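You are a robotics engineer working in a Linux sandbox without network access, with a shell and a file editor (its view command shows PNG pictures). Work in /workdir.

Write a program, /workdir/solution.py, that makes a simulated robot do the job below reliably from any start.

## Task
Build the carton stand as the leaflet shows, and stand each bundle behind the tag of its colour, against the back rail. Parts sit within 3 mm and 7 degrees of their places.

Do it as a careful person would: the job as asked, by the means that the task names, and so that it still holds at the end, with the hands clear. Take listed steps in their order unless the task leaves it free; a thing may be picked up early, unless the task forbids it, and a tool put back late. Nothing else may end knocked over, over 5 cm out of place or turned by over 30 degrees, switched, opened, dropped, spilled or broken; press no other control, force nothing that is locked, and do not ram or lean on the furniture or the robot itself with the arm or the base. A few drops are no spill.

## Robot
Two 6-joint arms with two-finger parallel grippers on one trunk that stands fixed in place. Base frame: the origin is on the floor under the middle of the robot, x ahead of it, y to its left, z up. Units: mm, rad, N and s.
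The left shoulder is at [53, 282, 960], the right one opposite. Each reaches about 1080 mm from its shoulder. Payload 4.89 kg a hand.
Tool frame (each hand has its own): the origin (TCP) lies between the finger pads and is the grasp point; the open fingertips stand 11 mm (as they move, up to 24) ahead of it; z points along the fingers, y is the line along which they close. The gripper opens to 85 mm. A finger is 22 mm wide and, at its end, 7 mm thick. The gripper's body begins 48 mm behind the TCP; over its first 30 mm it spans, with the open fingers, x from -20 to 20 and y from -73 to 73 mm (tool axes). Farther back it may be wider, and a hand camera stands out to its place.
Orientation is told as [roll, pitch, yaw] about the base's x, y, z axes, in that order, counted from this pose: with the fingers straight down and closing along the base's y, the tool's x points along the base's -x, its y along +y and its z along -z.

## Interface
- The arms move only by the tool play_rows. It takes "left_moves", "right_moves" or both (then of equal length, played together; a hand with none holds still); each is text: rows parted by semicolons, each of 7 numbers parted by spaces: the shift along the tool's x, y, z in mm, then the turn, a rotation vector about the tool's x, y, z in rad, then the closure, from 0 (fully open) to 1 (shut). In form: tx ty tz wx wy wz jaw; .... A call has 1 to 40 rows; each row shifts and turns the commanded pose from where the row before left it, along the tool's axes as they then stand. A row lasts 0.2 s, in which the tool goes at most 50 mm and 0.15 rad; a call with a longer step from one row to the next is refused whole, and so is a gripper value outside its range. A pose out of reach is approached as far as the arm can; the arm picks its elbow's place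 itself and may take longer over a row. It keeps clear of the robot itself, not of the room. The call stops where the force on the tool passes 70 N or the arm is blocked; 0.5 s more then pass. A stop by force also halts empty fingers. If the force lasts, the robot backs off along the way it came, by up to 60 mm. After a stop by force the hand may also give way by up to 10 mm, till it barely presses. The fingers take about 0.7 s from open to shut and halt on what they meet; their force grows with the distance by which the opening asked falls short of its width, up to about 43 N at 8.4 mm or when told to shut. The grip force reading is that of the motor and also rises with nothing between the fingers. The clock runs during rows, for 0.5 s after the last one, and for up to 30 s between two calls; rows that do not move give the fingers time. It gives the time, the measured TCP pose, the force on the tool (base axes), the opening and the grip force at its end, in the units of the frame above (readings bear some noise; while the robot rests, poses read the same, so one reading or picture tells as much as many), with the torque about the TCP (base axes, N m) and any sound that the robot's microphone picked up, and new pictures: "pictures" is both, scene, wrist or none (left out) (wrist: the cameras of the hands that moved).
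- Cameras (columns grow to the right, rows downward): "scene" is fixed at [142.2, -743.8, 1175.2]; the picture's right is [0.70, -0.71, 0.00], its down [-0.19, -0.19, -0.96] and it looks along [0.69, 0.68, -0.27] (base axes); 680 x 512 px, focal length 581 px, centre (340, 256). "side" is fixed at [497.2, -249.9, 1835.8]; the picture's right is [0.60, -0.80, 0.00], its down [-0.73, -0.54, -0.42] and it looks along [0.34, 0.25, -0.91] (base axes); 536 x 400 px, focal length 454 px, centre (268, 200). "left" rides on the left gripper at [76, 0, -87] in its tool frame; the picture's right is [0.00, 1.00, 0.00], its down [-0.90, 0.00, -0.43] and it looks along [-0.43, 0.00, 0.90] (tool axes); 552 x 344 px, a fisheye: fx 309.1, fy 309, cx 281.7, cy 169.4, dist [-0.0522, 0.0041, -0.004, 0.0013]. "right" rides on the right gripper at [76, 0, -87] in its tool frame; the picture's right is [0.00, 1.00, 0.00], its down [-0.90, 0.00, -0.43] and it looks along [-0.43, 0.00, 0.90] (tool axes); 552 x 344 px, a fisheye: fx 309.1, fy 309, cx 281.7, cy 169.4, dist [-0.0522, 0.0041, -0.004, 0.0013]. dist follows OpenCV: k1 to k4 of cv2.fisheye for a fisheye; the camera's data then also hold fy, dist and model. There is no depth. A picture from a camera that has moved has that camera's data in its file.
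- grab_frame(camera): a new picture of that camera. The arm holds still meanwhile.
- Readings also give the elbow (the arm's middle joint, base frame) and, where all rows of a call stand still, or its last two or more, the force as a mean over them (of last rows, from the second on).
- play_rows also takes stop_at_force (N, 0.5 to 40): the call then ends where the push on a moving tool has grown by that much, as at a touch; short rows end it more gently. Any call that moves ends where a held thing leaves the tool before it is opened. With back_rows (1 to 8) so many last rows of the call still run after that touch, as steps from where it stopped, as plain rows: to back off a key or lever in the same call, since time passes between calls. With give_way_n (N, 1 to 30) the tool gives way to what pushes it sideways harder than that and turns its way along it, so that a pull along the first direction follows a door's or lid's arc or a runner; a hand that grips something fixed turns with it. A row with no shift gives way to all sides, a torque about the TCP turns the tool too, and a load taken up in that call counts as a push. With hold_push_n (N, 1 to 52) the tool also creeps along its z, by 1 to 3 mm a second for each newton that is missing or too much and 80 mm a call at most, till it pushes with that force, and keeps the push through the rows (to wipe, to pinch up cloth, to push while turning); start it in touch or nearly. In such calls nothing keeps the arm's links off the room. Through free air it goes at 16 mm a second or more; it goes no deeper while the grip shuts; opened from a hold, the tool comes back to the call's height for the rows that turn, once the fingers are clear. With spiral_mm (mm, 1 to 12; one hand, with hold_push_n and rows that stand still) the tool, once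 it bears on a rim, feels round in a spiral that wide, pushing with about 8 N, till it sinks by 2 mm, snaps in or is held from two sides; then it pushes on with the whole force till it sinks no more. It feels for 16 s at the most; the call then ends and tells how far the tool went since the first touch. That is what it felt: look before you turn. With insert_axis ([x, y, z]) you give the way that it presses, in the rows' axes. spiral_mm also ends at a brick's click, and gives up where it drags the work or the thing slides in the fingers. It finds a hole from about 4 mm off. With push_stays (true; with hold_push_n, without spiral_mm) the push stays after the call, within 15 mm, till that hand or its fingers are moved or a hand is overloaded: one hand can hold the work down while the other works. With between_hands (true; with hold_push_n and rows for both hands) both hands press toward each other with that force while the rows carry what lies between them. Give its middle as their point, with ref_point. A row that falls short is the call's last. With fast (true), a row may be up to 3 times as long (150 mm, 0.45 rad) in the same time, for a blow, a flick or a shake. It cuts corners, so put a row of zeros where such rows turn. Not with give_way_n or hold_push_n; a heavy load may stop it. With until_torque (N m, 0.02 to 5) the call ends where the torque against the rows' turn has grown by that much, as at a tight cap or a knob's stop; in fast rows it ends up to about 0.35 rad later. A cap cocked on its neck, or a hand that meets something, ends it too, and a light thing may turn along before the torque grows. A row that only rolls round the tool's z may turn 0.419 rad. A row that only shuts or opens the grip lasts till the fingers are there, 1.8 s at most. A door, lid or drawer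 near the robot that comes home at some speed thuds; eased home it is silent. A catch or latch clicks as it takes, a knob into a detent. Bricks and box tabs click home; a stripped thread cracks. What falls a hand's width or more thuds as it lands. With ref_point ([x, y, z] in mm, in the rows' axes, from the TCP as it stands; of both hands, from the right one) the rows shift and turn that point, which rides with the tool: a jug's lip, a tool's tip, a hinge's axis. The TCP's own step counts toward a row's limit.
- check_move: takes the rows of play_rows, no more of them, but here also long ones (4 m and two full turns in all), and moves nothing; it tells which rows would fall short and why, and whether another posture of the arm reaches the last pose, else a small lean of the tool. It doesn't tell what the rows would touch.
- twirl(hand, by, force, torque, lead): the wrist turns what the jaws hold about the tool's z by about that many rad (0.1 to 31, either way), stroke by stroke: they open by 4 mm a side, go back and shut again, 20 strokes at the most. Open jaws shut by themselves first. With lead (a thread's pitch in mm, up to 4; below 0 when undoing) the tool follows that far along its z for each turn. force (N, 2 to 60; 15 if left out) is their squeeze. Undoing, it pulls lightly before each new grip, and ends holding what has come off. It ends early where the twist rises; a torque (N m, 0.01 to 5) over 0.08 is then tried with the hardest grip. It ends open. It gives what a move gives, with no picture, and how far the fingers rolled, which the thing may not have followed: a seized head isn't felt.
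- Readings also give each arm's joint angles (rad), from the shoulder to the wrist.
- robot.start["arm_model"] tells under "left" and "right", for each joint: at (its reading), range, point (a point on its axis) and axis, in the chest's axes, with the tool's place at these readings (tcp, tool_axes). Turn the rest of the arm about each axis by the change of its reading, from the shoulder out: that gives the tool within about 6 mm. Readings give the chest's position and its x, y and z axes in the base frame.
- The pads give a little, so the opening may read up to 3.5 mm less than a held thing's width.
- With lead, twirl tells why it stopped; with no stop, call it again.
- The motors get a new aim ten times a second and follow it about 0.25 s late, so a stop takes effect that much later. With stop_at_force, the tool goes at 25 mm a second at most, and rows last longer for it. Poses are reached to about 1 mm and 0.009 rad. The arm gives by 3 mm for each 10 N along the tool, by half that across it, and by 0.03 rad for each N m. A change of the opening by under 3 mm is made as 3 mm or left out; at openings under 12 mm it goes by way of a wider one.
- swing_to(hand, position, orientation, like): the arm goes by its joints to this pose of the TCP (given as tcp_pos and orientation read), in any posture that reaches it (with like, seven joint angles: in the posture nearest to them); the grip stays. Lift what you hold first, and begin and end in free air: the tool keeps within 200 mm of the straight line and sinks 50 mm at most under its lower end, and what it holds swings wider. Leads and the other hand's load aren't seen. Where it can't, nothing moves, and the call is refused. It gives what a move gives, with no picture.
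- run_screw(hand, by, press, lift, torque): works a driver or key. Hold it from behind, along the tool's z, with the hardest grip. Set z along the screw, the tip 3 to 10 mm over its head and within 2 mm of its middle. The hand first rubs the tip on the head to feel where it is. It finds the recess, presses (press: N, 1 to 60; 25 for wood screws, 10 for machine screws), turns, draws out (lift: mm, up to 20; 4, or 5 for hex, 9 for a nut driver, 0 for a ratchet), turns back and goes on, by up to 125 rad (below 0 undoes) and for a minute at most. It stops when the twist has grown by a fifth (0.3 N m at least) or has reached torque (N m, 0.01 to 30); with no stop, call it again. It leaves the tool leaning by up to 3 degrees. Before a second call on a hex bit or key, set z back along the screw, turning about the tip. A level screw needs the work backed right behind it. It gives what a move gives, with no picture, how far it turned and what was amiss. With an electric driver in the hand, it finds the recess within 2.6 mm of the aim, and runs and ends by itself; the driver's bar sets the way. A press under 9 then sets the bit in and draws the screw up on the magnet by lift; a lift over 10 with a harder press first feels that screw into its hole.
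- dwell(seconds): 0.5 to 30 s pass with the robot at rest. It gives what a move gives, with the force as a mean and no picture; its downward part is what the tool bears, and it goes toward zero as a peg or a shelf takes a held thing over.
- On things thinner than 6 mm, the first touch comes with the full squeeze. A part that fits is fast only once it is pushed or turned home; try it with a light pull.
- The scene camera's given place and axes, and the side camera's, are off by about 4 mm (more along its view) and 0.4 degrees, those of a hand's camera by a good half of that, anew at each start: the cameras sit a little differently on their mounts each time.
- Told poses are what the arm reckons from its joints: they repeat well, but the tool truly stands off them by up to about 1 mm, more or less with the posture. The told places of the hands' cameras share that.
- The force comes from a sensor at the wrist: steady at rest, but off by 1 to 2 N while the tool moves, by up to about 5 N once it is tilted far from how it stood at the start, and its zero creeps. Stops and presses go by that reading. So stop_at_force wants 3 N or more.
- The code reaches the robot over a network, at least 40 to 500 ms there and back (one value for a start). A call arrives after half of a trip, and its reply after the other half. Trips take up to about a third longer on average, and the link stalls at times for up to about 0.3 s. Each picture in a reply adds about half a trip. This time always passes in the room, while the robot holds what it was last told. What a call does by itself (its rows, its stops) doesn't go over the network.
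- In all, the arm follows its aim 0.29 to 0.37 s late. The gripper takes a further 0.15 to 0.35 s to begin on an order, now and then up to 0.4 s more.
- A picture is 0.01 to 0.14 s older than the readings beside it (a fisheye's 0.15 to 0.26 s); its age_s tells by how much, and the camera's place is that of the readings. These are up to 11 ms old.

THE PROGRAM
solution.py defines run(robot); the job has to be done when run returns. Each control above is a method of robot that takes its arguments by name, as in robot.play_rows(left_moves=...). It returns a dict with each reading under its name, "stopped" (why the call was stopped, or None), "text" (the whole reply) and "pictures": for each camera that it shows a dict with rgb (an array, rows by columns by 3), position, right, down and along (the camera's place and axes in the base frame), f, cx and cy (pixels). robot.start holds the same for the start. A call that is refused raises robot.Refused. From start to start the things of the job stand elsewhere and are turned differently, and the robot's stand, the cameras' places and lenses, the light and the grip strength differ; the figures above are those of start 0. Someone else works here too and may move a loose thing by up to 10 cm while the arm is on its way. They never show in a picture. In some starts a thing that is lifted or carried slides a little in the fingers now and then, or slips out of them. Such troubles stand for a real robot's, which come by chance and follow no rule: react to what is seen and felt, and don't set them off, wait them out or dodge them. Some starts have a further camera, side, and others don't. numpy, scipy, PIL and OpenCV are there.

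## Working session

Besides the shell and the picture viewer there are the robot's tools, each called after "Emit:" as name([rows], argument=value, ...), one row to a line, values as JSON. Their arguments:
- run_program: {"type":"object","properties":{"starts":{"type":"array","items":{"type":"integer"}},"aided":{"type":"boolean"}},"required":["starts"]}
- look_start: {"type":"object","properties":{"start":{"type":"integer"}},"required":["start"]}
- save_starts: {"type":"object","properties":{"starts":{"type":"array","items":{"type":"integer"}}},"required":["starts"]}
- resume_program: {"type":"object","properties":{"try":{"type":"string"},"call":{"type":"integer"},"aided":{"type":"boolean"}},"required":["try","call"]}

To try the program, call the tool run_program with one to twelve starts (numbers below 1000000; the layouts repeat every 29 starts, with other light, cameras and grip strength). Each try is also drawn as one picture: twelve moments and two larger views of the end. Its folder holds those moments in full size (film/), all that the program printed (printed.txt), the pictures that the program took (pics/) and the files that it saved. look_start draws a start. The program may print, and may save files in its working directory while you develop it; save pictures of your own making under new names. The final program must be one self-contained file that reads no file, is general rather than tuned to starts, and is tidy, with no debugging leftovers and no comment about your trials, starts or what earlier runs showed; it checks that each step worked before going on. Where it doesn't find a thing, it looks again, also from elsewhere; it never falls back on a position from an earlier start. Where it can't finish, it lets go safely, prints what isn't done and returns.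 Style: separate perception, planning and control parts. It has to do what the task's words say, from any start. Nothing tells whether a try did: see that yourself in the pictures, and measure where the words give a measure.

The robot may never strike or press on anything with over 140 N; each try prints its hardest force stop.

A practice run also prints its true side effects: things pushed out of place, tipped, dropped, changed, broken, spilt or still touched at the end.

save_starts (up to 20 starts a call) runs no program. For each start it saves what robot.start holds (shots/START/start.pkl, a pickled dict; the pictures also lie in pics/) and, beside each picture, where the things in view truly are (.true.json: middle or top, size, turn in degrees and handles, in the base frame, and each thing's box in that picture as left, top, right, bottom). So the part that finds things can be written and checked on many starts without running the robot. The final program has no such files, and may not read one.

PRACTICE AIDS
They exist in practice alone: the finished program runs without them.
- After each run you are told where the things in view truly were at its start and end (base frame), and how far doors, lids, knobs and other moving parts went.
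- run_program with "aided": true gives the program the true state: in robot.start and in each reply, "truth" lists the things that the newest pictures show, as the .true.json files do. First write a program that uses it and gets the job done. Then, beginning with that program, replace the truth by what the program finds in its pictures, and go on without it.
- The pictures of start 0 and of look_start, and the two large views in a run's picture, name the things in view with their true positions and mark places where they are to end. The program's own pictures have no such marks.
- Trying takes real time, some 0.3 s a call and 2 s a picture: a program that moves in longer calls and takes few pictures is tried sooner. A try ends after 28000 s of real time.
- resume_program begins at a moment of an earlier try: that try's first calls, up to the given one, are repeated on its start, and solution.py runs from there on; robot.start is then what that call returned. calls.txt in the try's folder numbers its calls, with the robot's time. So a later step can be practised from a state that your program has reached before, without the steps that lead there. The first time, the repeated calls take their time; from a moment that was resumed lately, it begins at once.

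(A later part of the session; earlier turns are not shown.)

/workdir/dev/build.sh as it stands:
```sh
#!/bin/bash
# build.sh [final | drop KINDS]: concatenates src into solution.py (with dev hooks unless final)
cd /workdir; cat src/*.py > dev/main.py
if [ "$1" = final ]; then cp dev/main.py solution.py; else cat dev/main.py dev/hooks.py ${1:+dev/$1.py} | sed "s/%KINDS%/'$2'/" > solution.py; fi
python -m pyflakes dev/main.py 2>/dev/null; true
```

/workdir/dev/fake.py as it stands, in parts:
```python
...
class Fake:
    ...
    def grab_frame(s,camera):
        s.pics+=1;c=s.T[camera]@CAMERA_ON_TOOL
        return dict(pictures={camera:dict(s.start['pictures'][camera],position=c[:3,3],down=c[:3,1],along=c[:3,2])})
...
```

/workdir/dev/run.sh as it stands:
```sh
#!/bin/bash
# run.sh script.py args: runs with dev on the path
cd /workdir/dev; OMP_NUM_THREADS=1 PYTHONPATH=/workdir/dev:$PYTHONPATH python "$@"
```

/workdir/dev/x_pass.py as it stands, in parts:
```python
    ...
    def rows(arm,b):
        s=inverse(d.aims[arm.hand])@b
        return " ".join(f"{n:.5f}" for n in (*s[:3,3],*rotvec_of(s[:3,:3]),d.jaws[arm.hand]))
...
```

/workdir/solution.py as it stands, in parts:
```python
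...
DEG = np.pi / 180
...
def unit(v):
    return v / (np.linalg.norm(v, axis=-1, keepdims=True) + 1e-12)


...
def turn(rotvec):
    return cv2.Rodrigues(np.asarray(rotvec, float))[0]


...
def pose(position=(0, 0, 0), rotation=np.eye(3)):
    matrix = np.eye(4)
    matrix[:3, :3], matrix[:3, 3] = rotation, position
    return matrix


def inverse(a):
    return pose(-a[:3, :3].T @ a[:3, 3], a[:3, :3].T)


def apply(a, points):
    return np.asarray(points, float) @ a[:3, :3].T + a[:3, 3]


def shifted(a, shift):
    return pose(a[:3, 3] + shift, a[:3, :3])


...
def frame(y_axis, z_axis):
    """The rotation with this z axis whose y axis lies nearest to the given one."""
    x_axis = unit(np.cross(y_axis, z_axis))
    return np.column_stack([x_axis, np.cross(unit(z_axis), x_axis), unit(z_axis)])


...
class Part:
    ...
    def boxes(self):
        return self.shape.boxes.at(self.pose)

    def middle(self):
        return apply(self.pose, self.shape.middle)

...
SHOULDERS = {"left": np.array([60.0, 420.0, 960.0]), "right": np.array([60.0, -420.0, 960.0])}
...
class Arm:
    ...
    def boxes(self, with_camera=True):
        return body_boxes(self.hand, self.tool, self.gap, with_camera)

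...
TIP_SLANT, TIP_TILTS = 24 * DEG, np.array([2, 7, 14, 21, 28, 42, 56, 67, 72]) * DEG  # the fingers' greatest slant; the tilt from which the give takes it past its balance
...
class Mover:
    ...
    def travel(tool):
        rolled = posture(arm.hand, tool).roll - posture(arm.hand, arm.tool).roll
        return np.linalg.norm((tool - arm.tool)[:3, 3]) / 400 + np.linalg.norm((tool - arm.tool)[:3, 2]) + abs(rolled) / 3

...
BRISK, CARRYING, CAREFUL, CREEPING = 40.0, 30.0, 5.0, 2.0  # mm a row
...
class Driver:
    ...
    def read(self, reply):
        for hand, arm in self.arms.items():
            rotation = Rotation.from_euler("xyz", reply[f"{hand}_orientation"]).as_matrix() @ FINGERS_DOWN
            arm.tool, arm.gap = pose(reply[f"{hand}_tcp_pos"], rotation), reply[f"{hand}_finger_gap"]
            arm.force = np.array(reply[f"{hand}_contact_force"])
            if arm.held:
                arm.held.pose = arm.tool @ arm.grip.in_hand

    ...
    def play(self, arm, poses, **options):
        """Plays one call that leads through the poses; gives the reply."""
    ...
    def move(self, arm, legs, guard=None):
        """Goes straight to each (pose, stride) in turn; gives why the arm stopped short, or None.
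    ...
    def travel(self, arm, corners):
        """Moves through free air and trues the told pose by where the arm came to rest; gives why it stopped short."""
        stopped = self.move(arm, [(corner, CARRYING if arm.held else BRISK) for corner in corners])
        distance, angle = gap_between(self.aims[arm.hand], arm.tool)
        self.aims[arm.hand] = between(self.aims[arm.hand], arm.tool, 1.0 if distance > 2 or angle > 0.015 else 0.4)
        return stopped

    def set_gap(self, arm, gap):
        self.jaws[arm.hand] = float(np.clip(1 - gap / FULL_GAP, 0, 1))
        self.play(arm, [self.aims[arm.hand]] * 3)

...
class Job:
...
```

```bash
cd /workdir/dev; cat > x_tip.py <<'EOF'

XP=dict(d=5,k=1.45,c=0.7,s0=48,rate=0.4,lat=0.2,step=4,group=1)
def _truth(job,arm,part):
    r=job.driver.robot.grab_frame(camera=arm.hand)
    return [(q['centre'],q['yaw'],q.get('tilt')) for q in r.get('truth',[]) if part.shape.tint+'-' in q['name']]
def _xtip(self,plan):
    scene,driver,part=self.scene,self.driver,plan.part;arm=scene.arms[plan.hand];down=plan.touch[:3,2];P=XP
    self.travel(arm,plan.above);driver.set_gap(arm,0)
    L,T,H=2*part.shape.boxes.halves[0];W=2.3*L*H/185/136
    up=part.pose[:3,1]*np.sign(part.pose[2,1]);out=part.pose[:3,2]*np.sign(part.pose[:3,2]@plan.touch[:3,0])
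    edge=pose(part.middle()+(H*out-T*up)/2,frame(np.cross(up,out),up));first=-np.arcsin(out[2]);level=edge@pose(rotation=turn(-first*Y))
    radial=unit((edge[:3,3]-SHOULDERS[arm.hand])*[1,1,0]);corner=np.array([-11,0,24.3])
    def tool(t,g):
        rolled=level@pose(-P['rate']*max(0,t/DEG-P['s0'])*X,turn(t*Y));R=level[:3,:3]@turn(min(t,TIP_SLANT)*Y)@np.diag([1,-1,-1])
        return pose(apply(rolled,(-P['d'],0,T))-g*(Z+P['lat']*radial)-R@corner,R)
    def give(t):
        o,h=T*np.sin(t)-P['d']*np.cos(t),T*np.cos(t)+P['d']*np.sin(t)
        return P['c']+P['k']*max(0,W*(H/2*np.cos(t)-T/2*np.sin(t))/(o-np.tan(t-29*DEG)*h))/2.3
    t0=tool(first,0)
    driver.move(arm,[(shifted(t0,-4*down),CAREFUL)]);F0=arm.force
    driver.move(arm,[(shifted(t0,10*down),1)],guard=4)
    corr=(arm.tool-t0)[:3,3]@down*down;print('corr',corr,'F',arm.force-F0,_truth(self,arm,part))
    ts=np.arange(first/DEG,80,P['step'])*DEG
    for i in range(0,len(ts),P['group']):
        ps=[shifted(tool(t,give(t)),corr) for t in ts[i:i+P['group']]];t=ts[i:i+P['group']][-1]
        st=driver.play(arm,ps,stop_at_force=22)['stopped'];c=apply(inverse(level),apply(arm.tool,corner));tr=_truth(self,arm,part)
        print('%2.0f g %.1f'%(t/DEG,give(t)),'oh',c[[0,2]].round(1),'err',(level[:3,:3].T@(arm.tool-ps[-1])[:3,3]).round(1),'F',(level[:3,:3].T@(arm.force-F0)).round(1),*tr)
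        if st or tr and t>first+20*DEG and abs(abs(tr[0][2]-90)-first/DEG)<3: break
    driver.move(arm,[(shifted(arm.tool,-5*arm.tool[:3,2]),1),(shifted(arm.tool,-50*arm.tool[:3,2]),CAREFUL)]);print(_truth(self,arm,part))
    raise SystemExit
Job.tip_up=_xtip
EOF
./build.sh; ./run.sh mkresume.py 021_start54 327 skip; cat x_tip.py >> ../solution.py
```

```text
(no output)
```

Emit:
resume_program(try="021_start54", call=326, aided=true)

```text
start 54: the program ran to its end; ended at 915 s after 31 calls; force stops 0; side effects: none; picture: runs/027_start54/film.png
truly, at the start (base frame, mm): stand base middle [785.0, -70.0, 778.0], turned -90.0 degrees; wire hoop middle [805.0, 290.0, 805.0], turned -90.0 degrees; wire hoop middle [805.0, 245.0, 805.0], turned -90.0 degrees; wire hoop middle [805.0, 200.0, 805.0], turned -90.0 degrees; wire hoop middle [805.0, 155.0, 805.0], turned -90.0 degrees; wire hoop middle [805.0, 110.0, 805.0], turned -90.0 degrees; back rail middle [620.0, -70.0, 772.0], turned -90.0 degrees; green size tag middle [675.0, 167.0, 787.0], turned -90.0 degrees; green-banded bundle middle [775.0, -311.0, 808.0], turned -90.0 degrees; blue size tag middle [675.0, 295.0, 787.0], turned -90.0 degrees; blue-banded bundle middle [775.0, -443.0, 813.0], turned -90.0 degrees; orange size tag middle [675.0, 103.0, 787.0], turned -90.0 degrees; orange-banded bundle middle [775.0, -245.0, 819.0], turned -90.0 degrees; red size tag middle [675.0, 231.0, 787.0], turned -90.0 degrees; red-banded bundle middle [775.0, -377.0, 826.0], turned -90.0 degrees; tag holder middle [675.0, 199.0, 767.0], turned -90.0 degrees
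truly, at the end (base frame, mm): stand base middle [785.0, -70.0, 778.0], turned -90.0 degrees; wire hoop middle [811.0, 34.0, 803.0], turned -90.0 degrees; wire hoop middle [810.0, -18.0, 803.0], turned -90.0 degrees; wire hoop middle [811.0, -72.0, 803.0], turned -90.0 degrees; wire hoop middle [811.0, -124.0, 803.0], turned -90.0 degrees; wire hoop middle [811.0, -174.0, 803.0], turned -90.0 degrees; back rail middle [898.0, -70.0, 794.0], turned -90.0 degrees; green size tag middle [680.0, 8.0, 785.0], turned -90.0 degrees; green-banded bundle middle [826.0, 7.0, 830.0], turned -90.0 degrees; blue size tag middle [679.0, -45.0, 785.0], turned -90.0 degrees; blue-banded bundle middle [798.0, -251.0, 786.0], turned 93.0 degrees; orange size tag middle [679.0, -96.0, 785.0], turned -90.0 degrees; orange-banded bundle middle [806.0, -97.0, 841.0], turned -90.0 degrees; red size tag middle [679.0, -149.0, 785.0], turned -90.0 degrees; red-banded bundle middle [796.0, -149.0, 848.0], turned -90.0 degrees; stand board middle [755.0, -70.0, 754.0], turned -90.0 degrees
truly, parts that move: flat cup carton first short base flap turns from 90 (shut) to 0 (open) degrees: 0.1 at the start, 0.1 to 0.1 on the way, 0.1 at the end; flat cup carton second long base flap turns from 90 (shut) to 0 (open) degrees: 0 at the start, 0 to 0 on the way, 0 at the end
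[  2] TIP  blue bundle right cost 1.2 touch [ 807. -323.  814.] z [-0.02  0.21 -0.98] end [ 806. -316.  787.] stood [ 802. -282.  759.] cpu 1.0
corr [-0.02  0.17 -0.81] F [0.  0.2 1.7] [([801.0, -257.0, 786.0], 96.0, 102)]
12 g 4.3 oh [ 2.1 33.1] err [ 0.1 -0.3  3.9] F [ 0.2 -3.6  8.9] ([801.0, -257.0, 786.0], 96.0, 102)
16 g 4.3 oh [ 4.6 32.7] err [0.2 0.  3.7] F [ 0.5 -2.2  9.1] ([801.0, -259.0, 790.0], 96.0, 107)
20 g 4.1 oh [ 7.1 32.4] err [0.3 0.2 3.7] F [ 1.4 -2.6  9.2] ([801.0, -261.0, 793.0], 96.0, 111)
24 g 4.0 oh [ 9.8 31.8] err [0.7 0.1 3.5] F [ 1.8 -3.7  8.1] ([802.0, -264.0, 797.0], 96.0, 115)
28 g 3.8 oh [12.  31.1] err [0.6 0.3 3.3] F [ 2.7 -3.6  7.7] ([802.0, -267.0, 800.0], 96.0, 119)
32 g 3.6 oh [14.7 30.1] err [1.1 0.2 3. ] F [ 2.9 -1.6  6.4] ([803.0, -271.0, 803.0], 96.0, 124)
36 g 3.3 oh [16.9 28.8] err [1.1 0.4 2.5] F [ 3.5 -2.7  6.8] ([803.0, -274.0, 805.0], 96.0, 128)
40 g 3.0 oh [19.  27.9] err [1.1 0.5 2.5] F [ 3.1 -1.2  5.9] ([804.0, -277.0, 808.0], 96.0, 132)
44 g 2.7 oh [20.1 26.2] err [0.2 0.7 1.8] F [ 2.7 -0.9  3.8] ([804.0, -281.0, 810.0], 96.0, 138)
48 g 2.4 oh [22.  23.2] err [ 0.2  0.3 -0. ] F [ 1.9 -0.4  2.3] ([804.0, -285.0, 813.0], 95.0, 145)
52 g 2.1 oh [21.6 21.7] err [-0.4  0.3 -0.2] F [ 0.7 -1.   0.8] ([798.0, -251.0, 786.0], 93.0, 102)
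[([798.0, -251.0, 786.0], 93.0, 102)]
[ 18] END cpu 2 clock 914
```

```bash
cd /workdir/dev; sed -i 's/step=4,group=1/step=6,group=30/; s/ts=np.arange(first\/DEG,80,P\[.step.\])\*DEG/ts=np.r_[first\/DEG,np.linspace(first\/DEG,79,int(68\/P["step"])+1)]*DEG/' x_tip.py; grep -n "ts=np" x_tip.py; ./build.sh; ./run.sh mkresume.py 021_start54 327 skip; cat x_tip.py >> ../solution.py
```

```text
23:    ts=np.r_[first/DEG,np.linspace(first/DEG,79,int(68/P["step"])+1)]*DEG
```

Emit:
resume_program(try="021_start54", call=326, aided=true)

```text
start 54: the program ran to its end; ended at 897 s after 11 calls; force stops 0; side effects: none; picture: runs/028_start54/film.png
truly, at the start (base frame, mm): stand base middle [785.0, -70.0, 778.0], turned -90.0 degrees; wire hoop middle [805.0, 290.0, 805.0], turned -90.0 degrees; wire hoop middle [805.0, 245.0, 805.0], turned -90.0 degrees; wire hoop middle [805.0, 200.0, 805.0], turned -90.0 degrees; wire hoop middle [805.0, 155.0, 805.0], turned -90.0 degrees; wire hoop middle [805.0, 110.0, 805.0], turned -90.0 degrees; back rail middle [620.0, -70.0, 772.0], turned -90.0 degrees; green size tag middle [675.0, 167.0, 787.0], turned -90.0 degrees; green-banded bundle middle [775.0, -311.0, 808.0], turned -90.0 degrees; blue size tag middle [675.0, 295.0, 787.0], turned -90.0 degrees; blue-banded bundle middle [775.0, -443.0, 813.0], turned -90.0 degrees; orange size tag middle [675.0, 103.0, 787.0], turned -90.0 degrees; orange-banded bundle middle [775.0, -245.0, 819.0], turned -90.0 degrees; red size tag middle [675.0, 231.0, 787.0], turned -90.0 degrees; red-banded bundle middle [775.0, -377.0, 826.0], turned -90.0 degrees; tag holder middle [675.0, 199.0, 767.0], turned -90.0 degrees
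truly, at the end (base frame, mm): stand base middle [785.0, -70.0, 778.0], turned -90.0 degrees; wire hoop middle [810.0, 34.0, 803.0], turned -90.0 degrees; wire hoop middle [810.0, -18.0, 803.0], turned -90.0 degrees; wire hoop middle [811.0, -72.0, 803.0], turned -90.0 degrees; wire hoop middle [811.0, -124.0, 803.0], turned -90.0 degrees; wire hoop middle [811.0, -174.0, 803.0], turned -90.0 degrees; back rail middle [898.0, -70.0, 794.0], turned -90.0 degrees; green size tag middle [680.0, 8.0, 785.0], turned -90.0 degrees; green-banded bundle middle [826.0, 6.0, 830.0], turned -90.0 degrees; blue size tag middle [679.0, -45.0, 785.0], turned -90.0 degrees; blue-banded bundle middle [801.0, -251.0, 775.0], turned -176.0 degrees; orange size tag middle [679.0, -96.0, 785.0], turned -90.0 degrees; orange-banded bundle middle [806.0, -97.0, 841.0], turned -90.0 degrees; red size tag middle [679.0, -149.0, 785.0], turned -90.0 degrees; red-banded bundle middle [796.0, -149.0, 848.0], turned -90.0 degrees; stand board middle [755.0, -70.0, 754.0], turned -90.0 degrees
truly, parts that move: flat cup carton second long base flap turns from 90 (shut) to 0 (open) degrees: 0 at the start, 0 to 0 on the way, 0 at the end
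[  2] TIP  blue bundle right cost 1.2 touch [ 807. -323.  814.] z [-0.02  0.21 -0.98] end [ 806. -316.  787.] stood [ 802. -282.  759.] cpu 1.0
corr [-0.02  0.18 -0.86] F [0.4 0.4 1.4] [([801.0, -257.0, 786.0], 96.0, 102)]
79 g 0.7 oh [19.1  9.9] err [-0.8  0.1  0.1] F [ 1.1 -0.2  0.4] ([801.0, -251.0, 775.0], -176.0, 90)
[([801.0, -251.0, 775.0], -176.0, 90)]
[  8] END cpu 2 clock 897
```

```bash
cd /workdir; ls runs/028_start54/film; cat runs/028_start54/calls.txt | tail -12 | tr '\n' ';'; python -c "import mujoco" 2>&1 | tail -1
```

```text
00_865s.png
01_865s.png
02_865s.png
03_865s.png
04_865s.png
05_865s.png
06_897s.png
07_897s.png
08_897s.png
09_897s.png
10_897s.png
11_897s.png
326 871.8 s play_rows;327 872.4 s grab_frame;328 873.0 s grab_frame;329 878.9 s play_rows;330 881.0 s play_rows;331 884.3 s play_rows;332 887.1 s play_rows;333 887.5 s grab_frame;334 891.6 s play_rows;335 892.0 s grab_frame;336 896.6 s play_rows;337 897.0 s grab_frame;
```

View /workdir/runs/028_start54/film.png

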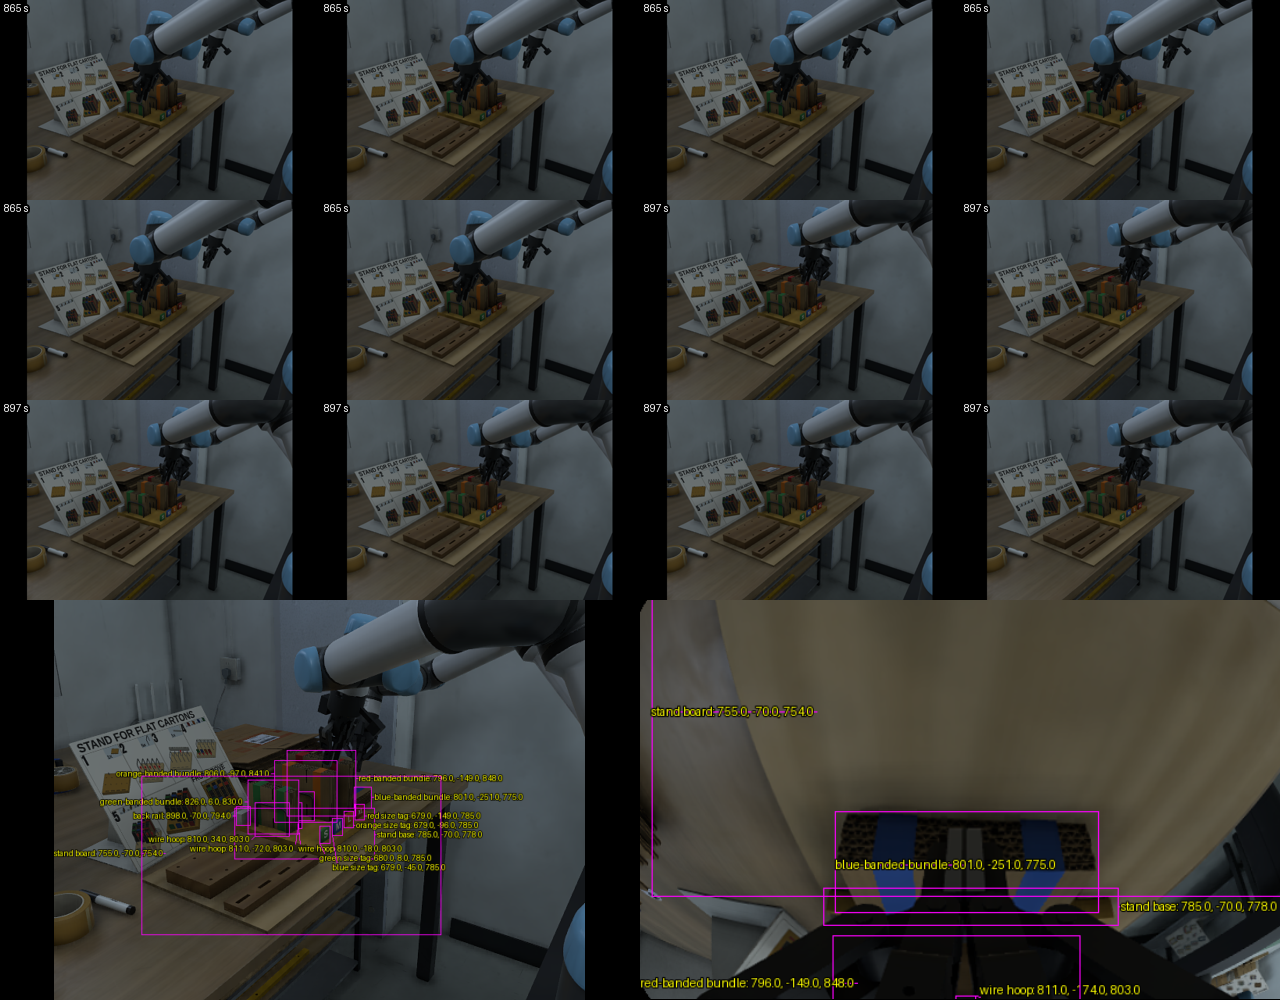

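```bash
cd /workdir/dev; cat > sim2d.py <<'EOF'
import numpy as np,itertools
DEG=np.pi/180
def sim(path,H,W,mub,muf,d_err,z_err,smooth,T=34.,tail=1.0,kx=3.0,kz=2.3):
    """path: (rows,N,2) commanded finger (o,h), pivot at 0; all else (N,)"""
    N=len(H);m=W/9810;I=m*(H**2+T**2)/12;dt=1e-4;n=int((len(path)*.2+tail)/dt)
    ts=np.arange(0,n*dt+.02,.01);P=np.concatenate([path[:1],path,path[-1:].repeat(20,0)])
    def at(t):
        k=np.clip(t/.2,0,len(P)-1.001);i=k.astype(int);f=(k-i)[:,None];return P[i,np.arange(N)]*(1-f)+P[i+1,np.arange(N)]*f
    C=np.array([np.mean([at(t-smooth*s) for s in np.linspace(0,1,12)],0) for t in ts])+np.c_[d_err,z_err]
    x=np.c_[-H/2,np.full(N,T/2)];v=np.zeros((N,2));a=np.zeros(N);w=np.zeros(N)
    f=C[0].copy();fv=np.zeros((N,2));K=np.array([kx,kz]);M=.004;D=2*.8*np.sqrt(K*M)
    cs=np.stack([np.c_[sx*H/2,np.full(N,sy*T/2)] for sx,sy in((1,-1),(-1,-1),(1,1),(-1,1))]);sb=np.zeros((4,N));sf=np.zeros(N);k=150.;c=.08;fmax=np.zeros(N);amax=np.zeros(N)
    for i in range(n):
        j=i*dt/.01;j0=int(j);cmd=C[j0]+(j-j0)*(C[j0+1]-C[j0]);cv=(C[j0+1]-C[j0])/.01
        ca,sa=np.cos(a),np.sin(a);r=np.stack([cs[...,0]*ca+cs[...,1]*sa,-cs[...,0]*sa+cs[...,1]*ca],-1)
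        vx,vz=v[:,0]+w*r[...,1],v[:,1]-w*r[...,0];pen=-(x[:,1]+r[...,1]);Nn=np.where(pen>0,np.maximum(k*pen-c*vz*2,0),0)
        sb=np.clip(sb+vx*dt,-mub*Nn/k,mub*Nn/k);Ft=np.clip(-k*sb-c*vx,-mub*Nn,mub*Nn)
        F=np.c_[Ft.sum(0),Nn.sum(0)-W];tq=(r[...,1]*Ft-r[...,0]*Nn).sum(0)
        q=f-x;ex,ez=np.c_[ca,-sa],np.c_[sa,ca];u,h=(q*ex).sum(1),(q*ez).sum(1);rel=fv-v-np.c_[w*q[:,1],-w*q[:,0]]
        on=(h<T/2)&(h>T/2-1)&(u<H/2);Nf=np.where(on,np.maximum(k*(T/2-h)-c*(rel*ez).sum(1),0),0);vt=(rel*ex).sum(1)
        sf=np.clip(sf+vt*dt,-muf*Nf/k,muf*Nf/k);G=np.clip(k*sf+c*vt,-muf*Nf,muf*Nf)[:,None]*ex-Nf[:,None]*ez
        F+=G;tq+=q[:,1]*G[:,0]-q[:,0]*G[:,1];fmax=np.maximum(fmax,np.hypot(*(K*(cmd-f)).T))
        v+=F/m[:,None]*dt;w+=tq/I*dt;x+=v*dt;a+=w*dt;amax=np.maximum(amax,a)
        fv+=(K*(cmd-f)+D*(cv-fv)-G)/M*dt;f+=fv*dt
    return a/DEG,amax/DEG,fmax
def path(H,W,d,k,c,s0,rate,tilts,extra=(),T=34.):
    out=[]
    for t in np.array(tilts)*DEG:
        o,h=T*np.sin(t)-d*np.cos(t),T*np.cos(t)+d*np.sin(t)
        g=c+k*max(0,W*(H/2*np.cos(t)-T/2*np.sin(t))/(o-np.tan(t-29*DEG)*h))/2.3
        out.append((o-rate*max(0,t/DEG-s0),h-g))
    out=[(-d,T+.5)]+out[:1]+out
    for e in extra: out.append((out[-1][0]-e,out[-1][1]))
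    return np.array(out)
SIZES=[(100,1.14),(110,1.46),(136,2.3)]
def trial(designs,conds):
    ps=[];rows=[]
    for D_ in designs:
        for (H,W),*c in conds: ps.append(path(H,W,*D_));rows.append((H,W,*c))
    n=max(map(len,ps));ps=np.stack([np.r_[p,p[-1:].repeat(n-len(p),0)] for p in ps],1)
    return [r.reshape(len(designs),-1) for r in sim(ps,*np.array(rows).T)]
if __name__=='__main__':
    conds=[(SIZES[1],mb,mf,0,0,.2) for mf in(.5,.56) for mb in(.3,.35,.4,.5)]
    a,am,fm=trial([(5,1.45,.7,48,.4,np.linspace(0,79,14))],conds);print(a.round(),am.round(),fm.round())
    rng=np.random.default_rng(0)
    conds=[(SIZES[i%3],rng.uniform(.3,.45),rng.uniform(.5,.58),rng.uniform(-1.5,1.5),rng.uniform(-.5,.5),rng.uniform(.15,.35)) for i in range(24)]
    pre=[0,8,16,24]
    ds=[(d,1.5,c,s0,rate,pre+tl,ex) for d in(4.5,) for c in(.7,1.5) for s0 in(30,40,50) for rate in(.3,.7,1.2) for tl in([79],[52,79],[40,79],[43,61,79],[32,40,79]) for ex in((),(6,2))]
    a,am,fm=trial(ds,conds);ok=((a>74)&(a<100)).mean(1)
    for i in np.argsort(-ok)[:14]: print(round(ok[i],2),ds[i],fm[i].max().round())
EOF
time python sim2d.py
```

```text
[[22. 90. 90. 81. 22. 90. 90. 81.]] [[24. 92. 92. 81. 24. 92. 92. 81.]] [[52. 10. 10. 10. 52. 10. 10. 10.]]
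1.0 (4.5, 1.5, 0.7, 50, 0.3, [0, 8, 16, 24, 52, 79], (6, 2)) 39.0
1.0 (4.5, 1.5, 0.7, 50, 0.3, [0, 8, 16, 24, 52, 79], ()) 39.0
1.0 (4.5, 1.5, 0.7, 40, 0.3, [0, 8, 16, 24, 52, 79], ()) 50.0
1.0 (4.5, 1.5, 1.5, 40, 0.3, [0, 8, 16, 24, 52, 79], ()) 21.0
1.0 (4.5, 1.5, 1.5, 40, 0.3, [0, 8, 16, 24, 43, 61, 79], ()) 21.0
1.0 (4.5, 1.5, 1.5, 40, 0.3, [0, 8, 16, 24, 43, 61, 79], (6, 2)) 21.0
1.0 (4.5, 1.5, 1.5, 40, 0.3, [0, 8, 16, 24, 40, 79], (6, 2)) 21.0
1.0 (4.5, 1.5, 1.5, 40, 0.3, [0, 8, 16, 24, 40, 79], ()) 21.0
1.0 (4.5, 1.5, 1.5, 30, 0.3, [0, 8, 16, 24, 43, 61, 79], ()) 22.0
1.0 (4.5, 1.5, 1.5, 30, 0.3, [0, 8, 16, 24, 43, 61, 79], (6, 2)) 22.0
1.0 (4.5, 1.5, 1.5, 30, 0.3, [0, 8, 16, 24, 52, 79], ()) 24.0
1.0 (4.5, 1.5, 1.5, 30, 0.3, [0, 8, 16, 24, 52, 79], (6, 2)) 24.0
1.0 (4.5, 1.5, 0.7, 50, 0.3, [0, 8, 16, 24, 43, 61, 79], (6, 2)) 38.0
1.0 (4.5, 1.5, 0.7, 50, 0.3, [0, 8, 16, 24, 43, 61, 79], ()) 38.0
real	0m36.204s
user	0m36.165s
sys	0m0.068s
```

```bash
cd /workdir/dev; cat > /tmp/s.py <<'EOF'
from sim2d import *
rng=np.random.default_rng(0)
conds=[(SIZES[i%3],rng.uniform(.27,.45),rng.uniform(.42,.56),rng.uniform(-1.5,1.5),rng.uniform(-.7,.7),rng.uniform(.15,.35)) for i in range(30)]
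pre=[0,8,16,24]
ds=[(5,1.45,.7,48,.4,list(np.linspace(0,79,14)),())]+[(d,1.5,c,s0,rate,pre+tl,()) for d in(3.5,5) for c in(1.5,2.5) for s0 in(25,40) for rate in(.15,.3,.5) for tl in([77],[50,77],[36,77],[42,60,77])]
a,am,fm=trial(ds,conds);ok=((a>74)&(a<100)).mean(1);print(ok[0])
for i in np.argsort(-ok)[:14]: print(round(ok[i],2),ds[i],fm[i].max().round(),am[i].max().round())
EOF
time ./run.sh /tmp/s.py
```

```text
0.6
1.0 (3.5, 1.5, 1.5, 25, 0.15, [0, 8, 16, 24, 50, 77], ()) 21.0 95.0
1.0 (3.5, 1.5, 1.5, 25, 0.3, [0, 8, 16, 24, 50, 77], ()) 27.0 97.0
1.0 (3.5, 1.5, 1.5, 40, 0.5, [0, 8, 16, 24, 50, 77], ()) 22.0 94.0
1.0 (3.5, 1.5, 1.5, 40, 0.3, [0, 8, 16, 24, 50, 77], ()) 21.0 94.0
1.0 (3.5, 1.5, 2.5, 25, 0.3, [0, 8, 16, 24, 50, 77], ()) 25.0 97.0
1.0 (5, 1.5, 1.5, 25, 0.15, [0, 8, 16, 24, 36, 77], ()) 47.0 104.0
1.0 (3.5, 1.5, 2.5, 40, 0.3, [0, 8, 16, 24, 50, 77], ()) 23.0 94.0
1.0 (3.5, 1.5, 2.5, 40, 0.5, [0, 8, 16, 24, 50, 77], ()) 23.0 94.0
1.0 (5, 1.5, 2.5, 40, 0.3, [0, 8, 16, 24, 50, 77], ()) 44.0 102.0
1.0 (5, 1.5, 1.5, 40, 0.3, [0, 8, 16, 24, 77], ()) 48.0 101.0
0.97 (3.5, 1.5, 2.5, 25, 0.3, [0, 8, 16, 24, 36, 77], ()) 30.0 184.0
0.97 (3.5, 1.5, 1.5, 40, 0.5, [0, 8, 16, 24, 36, 77], ()) 25.0 98.0
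0.97 (3.5, 1.5, 2.5, 25, 0.3, [0, 8, 16, 24, 42, 60, 77], ()) 24.0 93.0
0.97 (3.5, 1.5, 1.5, 40, 0.5, [0, 8, 16, 24, 77], ()) 42.0 185.0
real	0m29.029s
user	0m28.943s
sys	0m0.063s
```

```bash
cd /workdir/dev; python - <<'EOF'
s=open('x_tip.py').read()
s=s.replace("XP=dict(d=5,k=1.45,c=0.7,s0=48,rate=0.4,lat=0.2,step=6,group=30)","XP=dict(d=4,k=1.5,c=2,s0=35,rate=0.3,lat=0.2)")
i=s.index("    ts=np.r_");j=s.index("        st=driver.play")
s=s[:i]+'''    for ts,o in ((np.r_[first,np.linspace(first,24*DEG,4)],dict(stop_at_force=25)),(np.array([50,77])*DEG,{})):
        ps=[shifted(tool(t,give(t)),corr) for t in ts];t=ts[-1]
'''+s[j:].replace("stop_at_force=22","**o")
open('x_tip.py','w').write(s)
EOF
./build.sh; ./run.sh mkresume.py 021_start54 327 skip; cat x_tip.py >> ../solution.py
```

```text
(no output)
```

Emit:
resume_program(try="021_start54", call=326, aided=true)

```text
start 54: the program ran to its end; ended at 898 s after 13 calls; force stops 0; side effects: none; picture: runs/029_start54/film.png
truly, at the start (base frame, mm): stand base middle [785.0, -70.0, 778.0], turned -90.0 degrees; wire hoop middle [805.0, 290.0, 805.0], turned -90.0 degrees; wire hoop middle [805.0, 245.0, 805.0], turned -90.0 degrees; wire hoop middle [805.0, 200.0, 805.0], turned -90.0 degrees; wire hoop middle [805.0, 155.0, 805.0], turned -90.0 degrees; wire hoop middle [805.0, 110.0, 805.0], turned -90.0 degrees; back rail middle [620.0, -70.0, 772.0], turned -90.0 degrees; green size tag middle [675.0, 167.0, 787.0], turned -90.0 degrees; green-banded bundle middle [775.0, -311.0, 808.0], turned -90.0 degrees; blue size tag middle [675.0, 295.0, 787.0], turned -90.0 degrees; blue-banded bundle middle [775.0, -443.0, 813.0], turned -90.0 degrees; orange size tag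 middle [675.0, 103.0, 787.0], turned -90.0 degrees; orange-banded bundle middle [775.0, -245.0, 819.0], turned -90.0 degrees; red size tag middle [675.0, 231.0, 787.0], turned -90.0 degrees; red-banded bundle middle [775.0, -377.0, 826.0], turned -90.0 degrees; tag holder middle [675.0, 199.0, 767.0], turned -90.0 degrees
truly, at the end (base frame, mm): stand base middle [785.0, -70.0, 778.0], turned -90.0 degrees; wire hoop middle [810.0, 34.0, 803.0], turned -90.0 degrees; wire hoop middle [810.0, -18.0, 803.0], turned -90.0 degrees; wire hoop middle [811.0, -72.0, 803.0], turned -90.0 degrees; wire hoop middle [811.0, -124.0, 803.0], turned -90.0 degrees; wire hoop middle [811.0, -174.0, 803.0], turned -90.0 degrees; back rail middle [898.0, -70.0, 794.0], turned -90.0 degrees; green size tag middle [680.0, 8.0, 785.0], turned -90.0 degrees; green-banded bundle middle [826.0, 7.0, 830.0], turned -90.0 degrees; blue size tag middle [679.0, -45.0, 785.0], turned -90.0 degrees; blue-banded bundle middle [811.0, -243.0, 787.0], turned 90.0 degrees; orange size tag middle [679.0, -96.0, 785.0], turned -90.0 degrees; orange-banded bundle middle [806.0, -97.0, 841.0], turned -90.0 degrees; red size tag middle [679.0, -149.0, 785.0], turned -90.0 degrees; red-banded bundle middle [796.0, -149.0, 848.0], turned -90.0 degrees; stand board middle [755.0, -70.0, 754.0], turned -90.0 degrees
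truly, parts that move: flat cup carton second long base flap turns from 90 (shut) to 0 (open) degrees: 0 at the start, 0 to 0 on the way, 0 at the end
[  2] TIP  blue bundle right cost 1.2 touch [ 807. -323.  814.] z [-0.02  0.21 -0.98] end [ 806. -316.  787.] stood [ 802. -282.  759.] cpu 1.0
corr [-0.02  0.19 -0.89] F [0.4 0.1 1.2] [([801.0, -256.0, 786.0], 96.0, 102)]
24 g 5.2 oh [11.4 30.9] err [ 1.4 -0.2  4.3] F [ 2.9 -3.1  9. ] ([802.0, -265.0, 797.0], 96.0, 116)
77 g 2.0 oh [19.1  8.2] err [-0.4 -0.4 -0.4] F [ 0.8 -0.7  0.4] ([811.0, -243.0, 787.0], 90.0, 103)
[([811.0, -243.0, 787.0], 90.0, 103)]
[  9] END cpu 1 clock 897
```

```bash
cd /workdir/dev; cat > x_tip.py <<'EOF'

XP=dict(d=5,k=1.5,c=1.5,s0=35,rate=0.3,late=[50,77])
def _tr(r,part): return [(q['centre'],q['yaw'],q.get('tilt')) for q in r.get('truth',[]) if part.shape.tint+'-' in q['name']]
def _xtip(self,plan):
    scene,driver,part=self.scene,self.driver,plan.part;arm=scene.arms[plan.hand];down=plan.touch[:3,2];P=XP
    self.travel(arm,plan.above);driver.set_gap(arm,0)
    L,T,H=2*part.shape.boxes.halves[0];W=2.3*L*H/185/136
    up=part.pose[:3,1]*np.sign(part.pose[2,1]);out=part.pose[:3,2]*np.sign(part.pose[:3,2]@plan.touch[:3,0])
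    edge=pose(part.middle()+(H*out-T*up)/2,frame(np.cross(up,out),up));first=-np.arcsin(out[2]);level=edge@pose(rotation=turn(-first*Y))
    corner=np.array([-11,0,24.3]);lat=0;along=level[:3,1]
    def tool(t,g):
        rolled=level@pose(-P['rate']*max(0,t/DEG-P['s0'])*X,turn(t*Y));R=level[:3,:3]@turn(min(t,TIP_SLANT)*Y)@np.diag([1,-1,-1])
        return pose(apply(rolled,(-P['d'],0,T))-g*(Z+lat*along)-R@corner,R)
    def give(t):
        o,h=T*np.sin(t)-P['d']*np.cos(t),T*np.cos(t)+P['d']*np.sin(t)
        return P['c']+P['k']*max(0,W*(H/2*np.cos(t)-T/2*np.sin(t))/(o-np.tan(t-29*DEG)*h))/2.3
    t0=tool(first,0)
    driver.move(arm,[(shifted(t0,-4*down),CAREFUL)]);F0=arm.force
    driver.move(arm,[(shifted(t0,10*down),1)],guard=4)
    corr=(arm.tool-t0)[:3,3]@down*down
    def go(ts,**o):
        ps=[shifted(tool(t,give(t)),corr) for t in ts];t=ts[-1]
        r=driver.play(arm,ps,pictures='wrist',**o);c=apply(inverse(level),apply(arm.tool,corner))
        print('%2.0f g %.1f lat %.2f'%(t/DEG,give(t),lat),'oh',c[[0,2]].round(1),'err',(level[:3,:3].T@(arm.tool-ps[-1])[:3,3]).round(1),'F',(level[:3,:3].T@(arm.force-F0)).round(1),*_tr(r,part))
    go(np.r_[first,np.linspace(first,24*DEG,4)],stop_at_force=25)
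    for _ in range(4):
        f=(arm.force-F0)@along
        if abs(f)<0.8: break
        lat-=0.4*f/give(24*DEG);go([24*DEG]*2)
    go(np.array(P['late'])*DEG)
    driver.move(arm,[(shifted(arm.tool,-5*arm.tool[:3,2]),1),(shifted(arm.tool,-50*arm.tool[:3,2]),CAREFUL)]);print(_tr(driver.robot.grab_frame(camera=arm.hand),part))
    raise SystemExit
Job.tip_up=_xtip
EOF
./build.sh; ./run.sh mkresume.py 021_start54 327 skip; cat x_tip.py >> ../solution.py
```

```text
(no output)
```

Emit:
resume_program(try="021_start54", call=326, aided=true)

```text
start 54: the program ran to its end; ended at 898 s after 11 calls; force stops 0; side effects: none; picture: runs/030_start54/film.png
truly, at the start (base frame, mm): stand base middle [785.0, -70.0, 778.0], turned -90.0 degrees; wire hoop middle [805.0, 290.0, 805.0], turned -90.0 degrees; wire hoop middle [805.0, 245.0, 805.0], turned -90.0 degrees; wire hoop middle [805.0, 200.0, 805.0], turned -90.0 degrees; wire hoop middle [805.0, 155.0, 805.0], turned -90.0 degrees; wire hoop middle [805.0, 110.0, 805.0], turned -90.0 degrees; back rail middle [620.0, -70.0, 772.0], turned -90.0 degrees; green size tag middle [675.0, 167.0, 787.0], turned -90.0 degrees; green-banded bundle middle [775.0, -311.0, 808.0], turned -90.0 degrees; blue size tag middle [675.0, 295.0, 787.0], turned -90.0 degrees; blue-banded bundle middle [775.0, -443.0, 813.0], turned -90.0 degrees; orange size tag middle [675.0, 103.0, 787.0], turned -90.0 degrees; orange-banded bundle middle [775.0, -245.0, 819.0], turned -90.0 degrees; red size tag middle [675.0, 231.0, 787.0], turned -90.0 degrees; red-banded bundle middle [775.0, -377.0, 826.0], turned -90.0 degrees; tag holder middle [675.0, 199.0, 767.0], turned -90.0 degrees
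truly, at the end (base frame, mm): stand base middle [785.0, -70.0, 778.0], turned -90.0 degrees; wire hoop middle [810.0, 34.0, 803.0], turned -90.0 degrees; wire hoop middle [810.0, -18.0, 803.0], turned -90.0 degrees; wire hoop middle [811.0, -72.0, 803.0], turned -90.0 degrees; wire hoop middle [811.0, -124.0, 803.0], turned -90.0 degrees; wire hoop middle [811.0, -174.0, 803.0], turned -90.0 degrees; back rail middle [898.0, -70.0, 794.0], turned -90.0 degrees; green size tag middle [680.0, 8.0, 785.0], turned -90.0 degrees; green-banded bundle middle [826.0, 6.0, 830.0], turned -90.0 degrees; blue size tag middle [679.0, -45.0, 785.0], turned -90.0 degrees; blue-banded bundle middle [811.0, -255.0, 786.0], turned 85.0 degrees; orange size tag middle [679.0, -96.0, 785.0], turned -90.0 degrees; orange-banded bundle middle [806.0, -97.0, 841.0], turned -90.0 degrees; red size tag middle [679.0, -149.0, 785.0], turned -90.0 degrees; red-banded bundle middle [796.0, -149.0, 848.0], turned -90.0 degrees; stand board middle [755.0, -70.0, 754.0], turned -90.0 degrees
truly, parts that move: flat cup carton first short base flap turns from 90 (shut) to 0 (open) degrees: 0.1 at the start, 0.1 to 0.1 on the way, 0.1 at the end; flat cup carton second long base flap turns from 90 (shut) to 0 (open) degrees: 0 at the start, 0 to 0 on the way, 0 at the end
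[  2] TIP  blue bundle right cost 1.2 touch [ 807. -323.  814.] z [-0.02  0.21 -0.98] end [ 806. -316.  787.] stood [ 802. -282.  759.] cpu 0.9
24 g 4.9 lat 0.00 oh [10.7 31.5] err [1.7 0.2 4. ] F [ 2.6 -2.3  9.9] ([803.0, -265.0, 798.0], 96.0, 117)
24 g 4.9 lat 0.19 oh [ 9.9 31.8] err [0.8 1.1 4.3] F [ 2.3 -0.5  9. ] ([803.0, -264.0, 797.0], 96.0, 116)
77 g 1.5 lat 0.19 oh [19.4 10.1] err [ 0.1  0.2 -0.1] F [ 1.5 -0.5  0.4] ([811.0, -255.0, 786.0], 85.0, 102)
[([811.0, -255.0, 786.0], 85.0, 102)]
[ 10] END cpu 1 clock 897
```

```bash
cd /workdir; python - <<'EOF'
import glob,cv2,numpy as np
fs=sorted(glob.glob('runs/030_start54/pics/*right.png'))[-4:];print(fs)
ims=[cv2.convertScaleAbs(cv2.imread(f),alpha=1.8) for f in fs]
cv2.imwrite('dev/a.png',np.vstack([np.hstack(ims[:2]),np.hstack(ims[2:])]))
EOF
```

```text
['runs/030_start54/pics/385_right.png', 'runs/030_start54/pics/386_right.png', 'runs/030_start54/pics/387_right.png', 'runs/030_start54/pics/389_right.png']
```

View /workdir/dev/a.png

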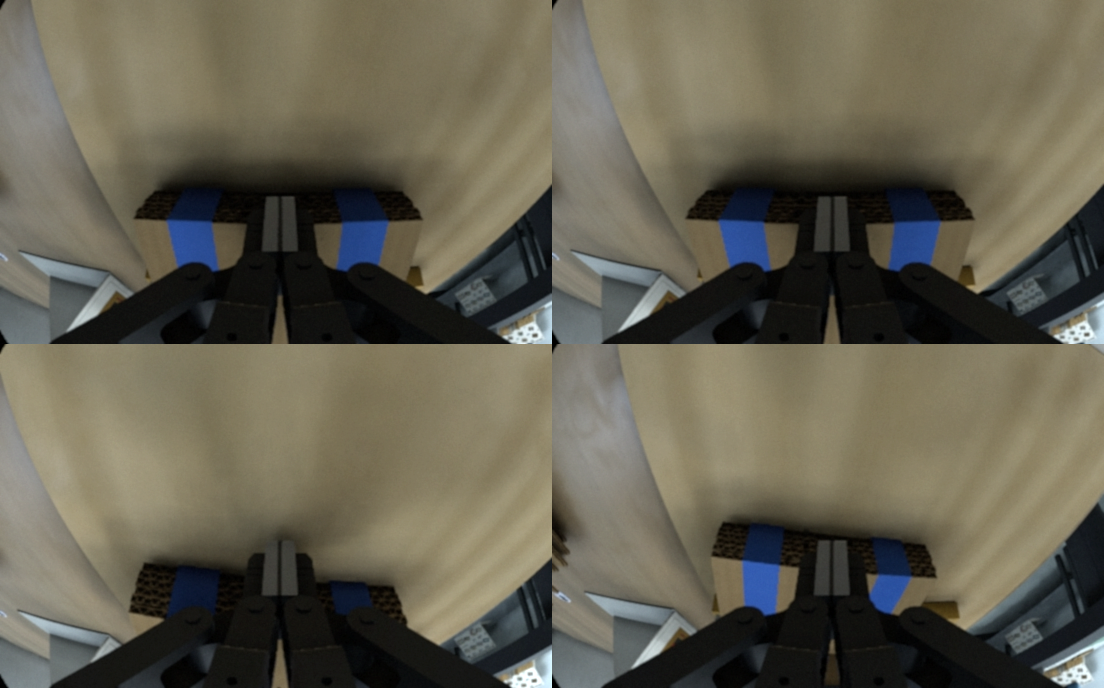

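```bash
cd /workdir/dev; sed -i 's/^XP=.*/XP=dict(d=5,k=1.45,c=0.7,s0=44,rate=0.55,late=[79])/' x_tip.py; sed -i 's/^    go(np.array(P\[.late.\])\*DEG)/    go(np.array([31,38,44])*DEG,stop_at_force=25);go(np.array(P["late"])*DEG)/' x_tip.py; ./build.sh; ./run.sh mkresume.py 021_start54 327 skip; cat x_tip.py >> ../solution.py; grep -c "31,38" ../solution.py
```

```text
1
```

Emit:
resume_program(try="021_start54", call=326, aided=true)

```text
start 54: the program ran to its end; ended at 905 s after 15 calls; force stops 0; side effects: none; picture: runs/031_start54/film.png
truly, at the start (base frame, mm): stand base middle [785.0, -70.0, 778.0], turned -90.0 degrees; wire hoop middle [805.0, 290.0, 805.0], turned -90.0 degrees; wire hoop middle [805.0, 245.0, 805.0], turned -90.0 degrees; wire hoop middle [805.0, 200.0, 805.0], turned -90.0 degrees; wire hoop middle [805.0, 155.0, 805.0], turned -90.0 degrees; wire hoop middle [805.0, 110.0, 805.0], turned -90.0 degrees; back rail middle [620.0, -70.0, 772.0], turned -90.0 degrees; green size tag middle [675.0, 167.0, 787.0], turned -90.0 degrees; green-banded bundle middle [775.0, -311.0, 808.0], turned -90.0 degrees; blue size tag middle [675.0, 295.0, 787.0], turned -90.0 degrees; blue-banded bundle middle [775.0, -443.0, 813.0], turned -90.0 degrees; orange size tag middle [675.0, 103.0, 787.0], turned -90.0 degrees; orange-banded bundle middle [775.0, -245.0, 819.0], turned -90.0 degrees; red size tag middle [675.0, 231.0, 787.0], turned -90.0 degrees; red-banded bundle middle [775.0, -377.0, 826.0], turned -90.0 degrees; tag holder middle [675.0, 199.0, 767.0], turned -90.0 degrees
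truly, at the end (base frame, mm): stand base middle [785.0, -70.0, 778.0], turned -90.0 degrees; wire hoop middle [810.0, 34.0, 803.0], turned -90.0 degrees; wire hoop middle [810.0, -18.0, 803.0], turned -90.0 degrees; wire hoop middle [811.0, -72.0, 803.0], turned -90.0 degrees; wire hoop middle [811.0, -124.0, 803.0], turned -90.0 degrees; wire hoop middle [811.0, -174.0, 803.0], turned -90.0 degrees; back rail middle [898.0, -70.0, 794.0], turned -90.0 degrees; green size tag middle [680.0, 8.0, 785.0], turned -90.0 degrees; green-banded bundle middle [826.0, 7.0, 830.0], turned -90.0 degrees; blue size tag middle [679.0, -45.0, 785.0], turned -90.0 degrees; blue-banded bundle middle [795.0, -242.0, 788.0], turned 90.0 degrees; orange size tag middle [679.0, -96.0, 785.0], turned -90.0 degrees; orange-banded bundle middle [806.0, -97.0, 841.0], turned -90.0 degrees; red size tag middle [679.0, -149.0, 785.0], turned -90.0 degrees; red-banded bundle middle [796.0, -149.0, 848.0], turned -90.0 degrees; stand board middle [755.0, -70.0, 754.0], turned -90.0 degrees
truly, parts that move: flat cup carton first short base flap turns from 90 (shut) to 0 (open) degrees: 0.1 at the start, 0.1 to 0.1 on the way, 0.1 at the end; flat cup carton second long base flap turns from 90 (shut) to 0 (open) degrees: 0 at the start, 0 to 0 on the way, 0 at the end
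[  2] TIP  blue bundle right cost 1.2 touch [ 807. -323.  814.] z [-0.02  0.21 -0.98] end [ 806. -316.  787.] stood [ 802. -282.  759.] cpu 0.9
24 g 4.0 lat 0.00 oh [ 9.3 32. ] err [ 0.3 -0.6  3.8] F [ 1.9 -3.8  8.7] ([802.0, -264.0, 796.0], 96.0, 115)
24 g 4.0 lat 0.39 oh [ 9.9 31.8] err [0.8 0.9 3.6] F [2.  1.  8.1] ([802.0, -264.0, 797.0], 96.0, 116)
24 g 4.0 lat 0.29 oh [ 9.9 31.8] err [0.8 0.5 3.6] F [2.  1.1 7.9] ([802.0, -264.0, 797.0], 96.0, 116)
24 g 4.0 lat 0.18 oh [ 9.7 31.8] err [0.7 0.2 3.6] F [ 2.1 -1.9  8.5] ([802.0, -265.0, 797.0], 96.0, 116)
24 g 4.0 lat 0.37 oh [ 9.5 31.9] err [0.5 0.9 3.7] F [2.2 2.5 8.4] ([802.0, -264.0, 797.0], 96.0, 115)
44 g 2.7 lat 0.37 oh [19.6 25.1] err [-0.3  0.   0.8] F [ 2.3 -0.7  2.6] ([804.0, -279.0, 810.0], 94.0, 138)
79 g 0.7 lat 0.37 oh [12.6  9.6] err [-0.4 -0.5 -0.1] F [ 1.1 -0.7  0.4] ([795.0, -242.0, 788.0], 90.0, 102)
[([795.0, -242.0, 788.0], 90.0, 102)]
[ 14] END cpu 2 clock 904
```

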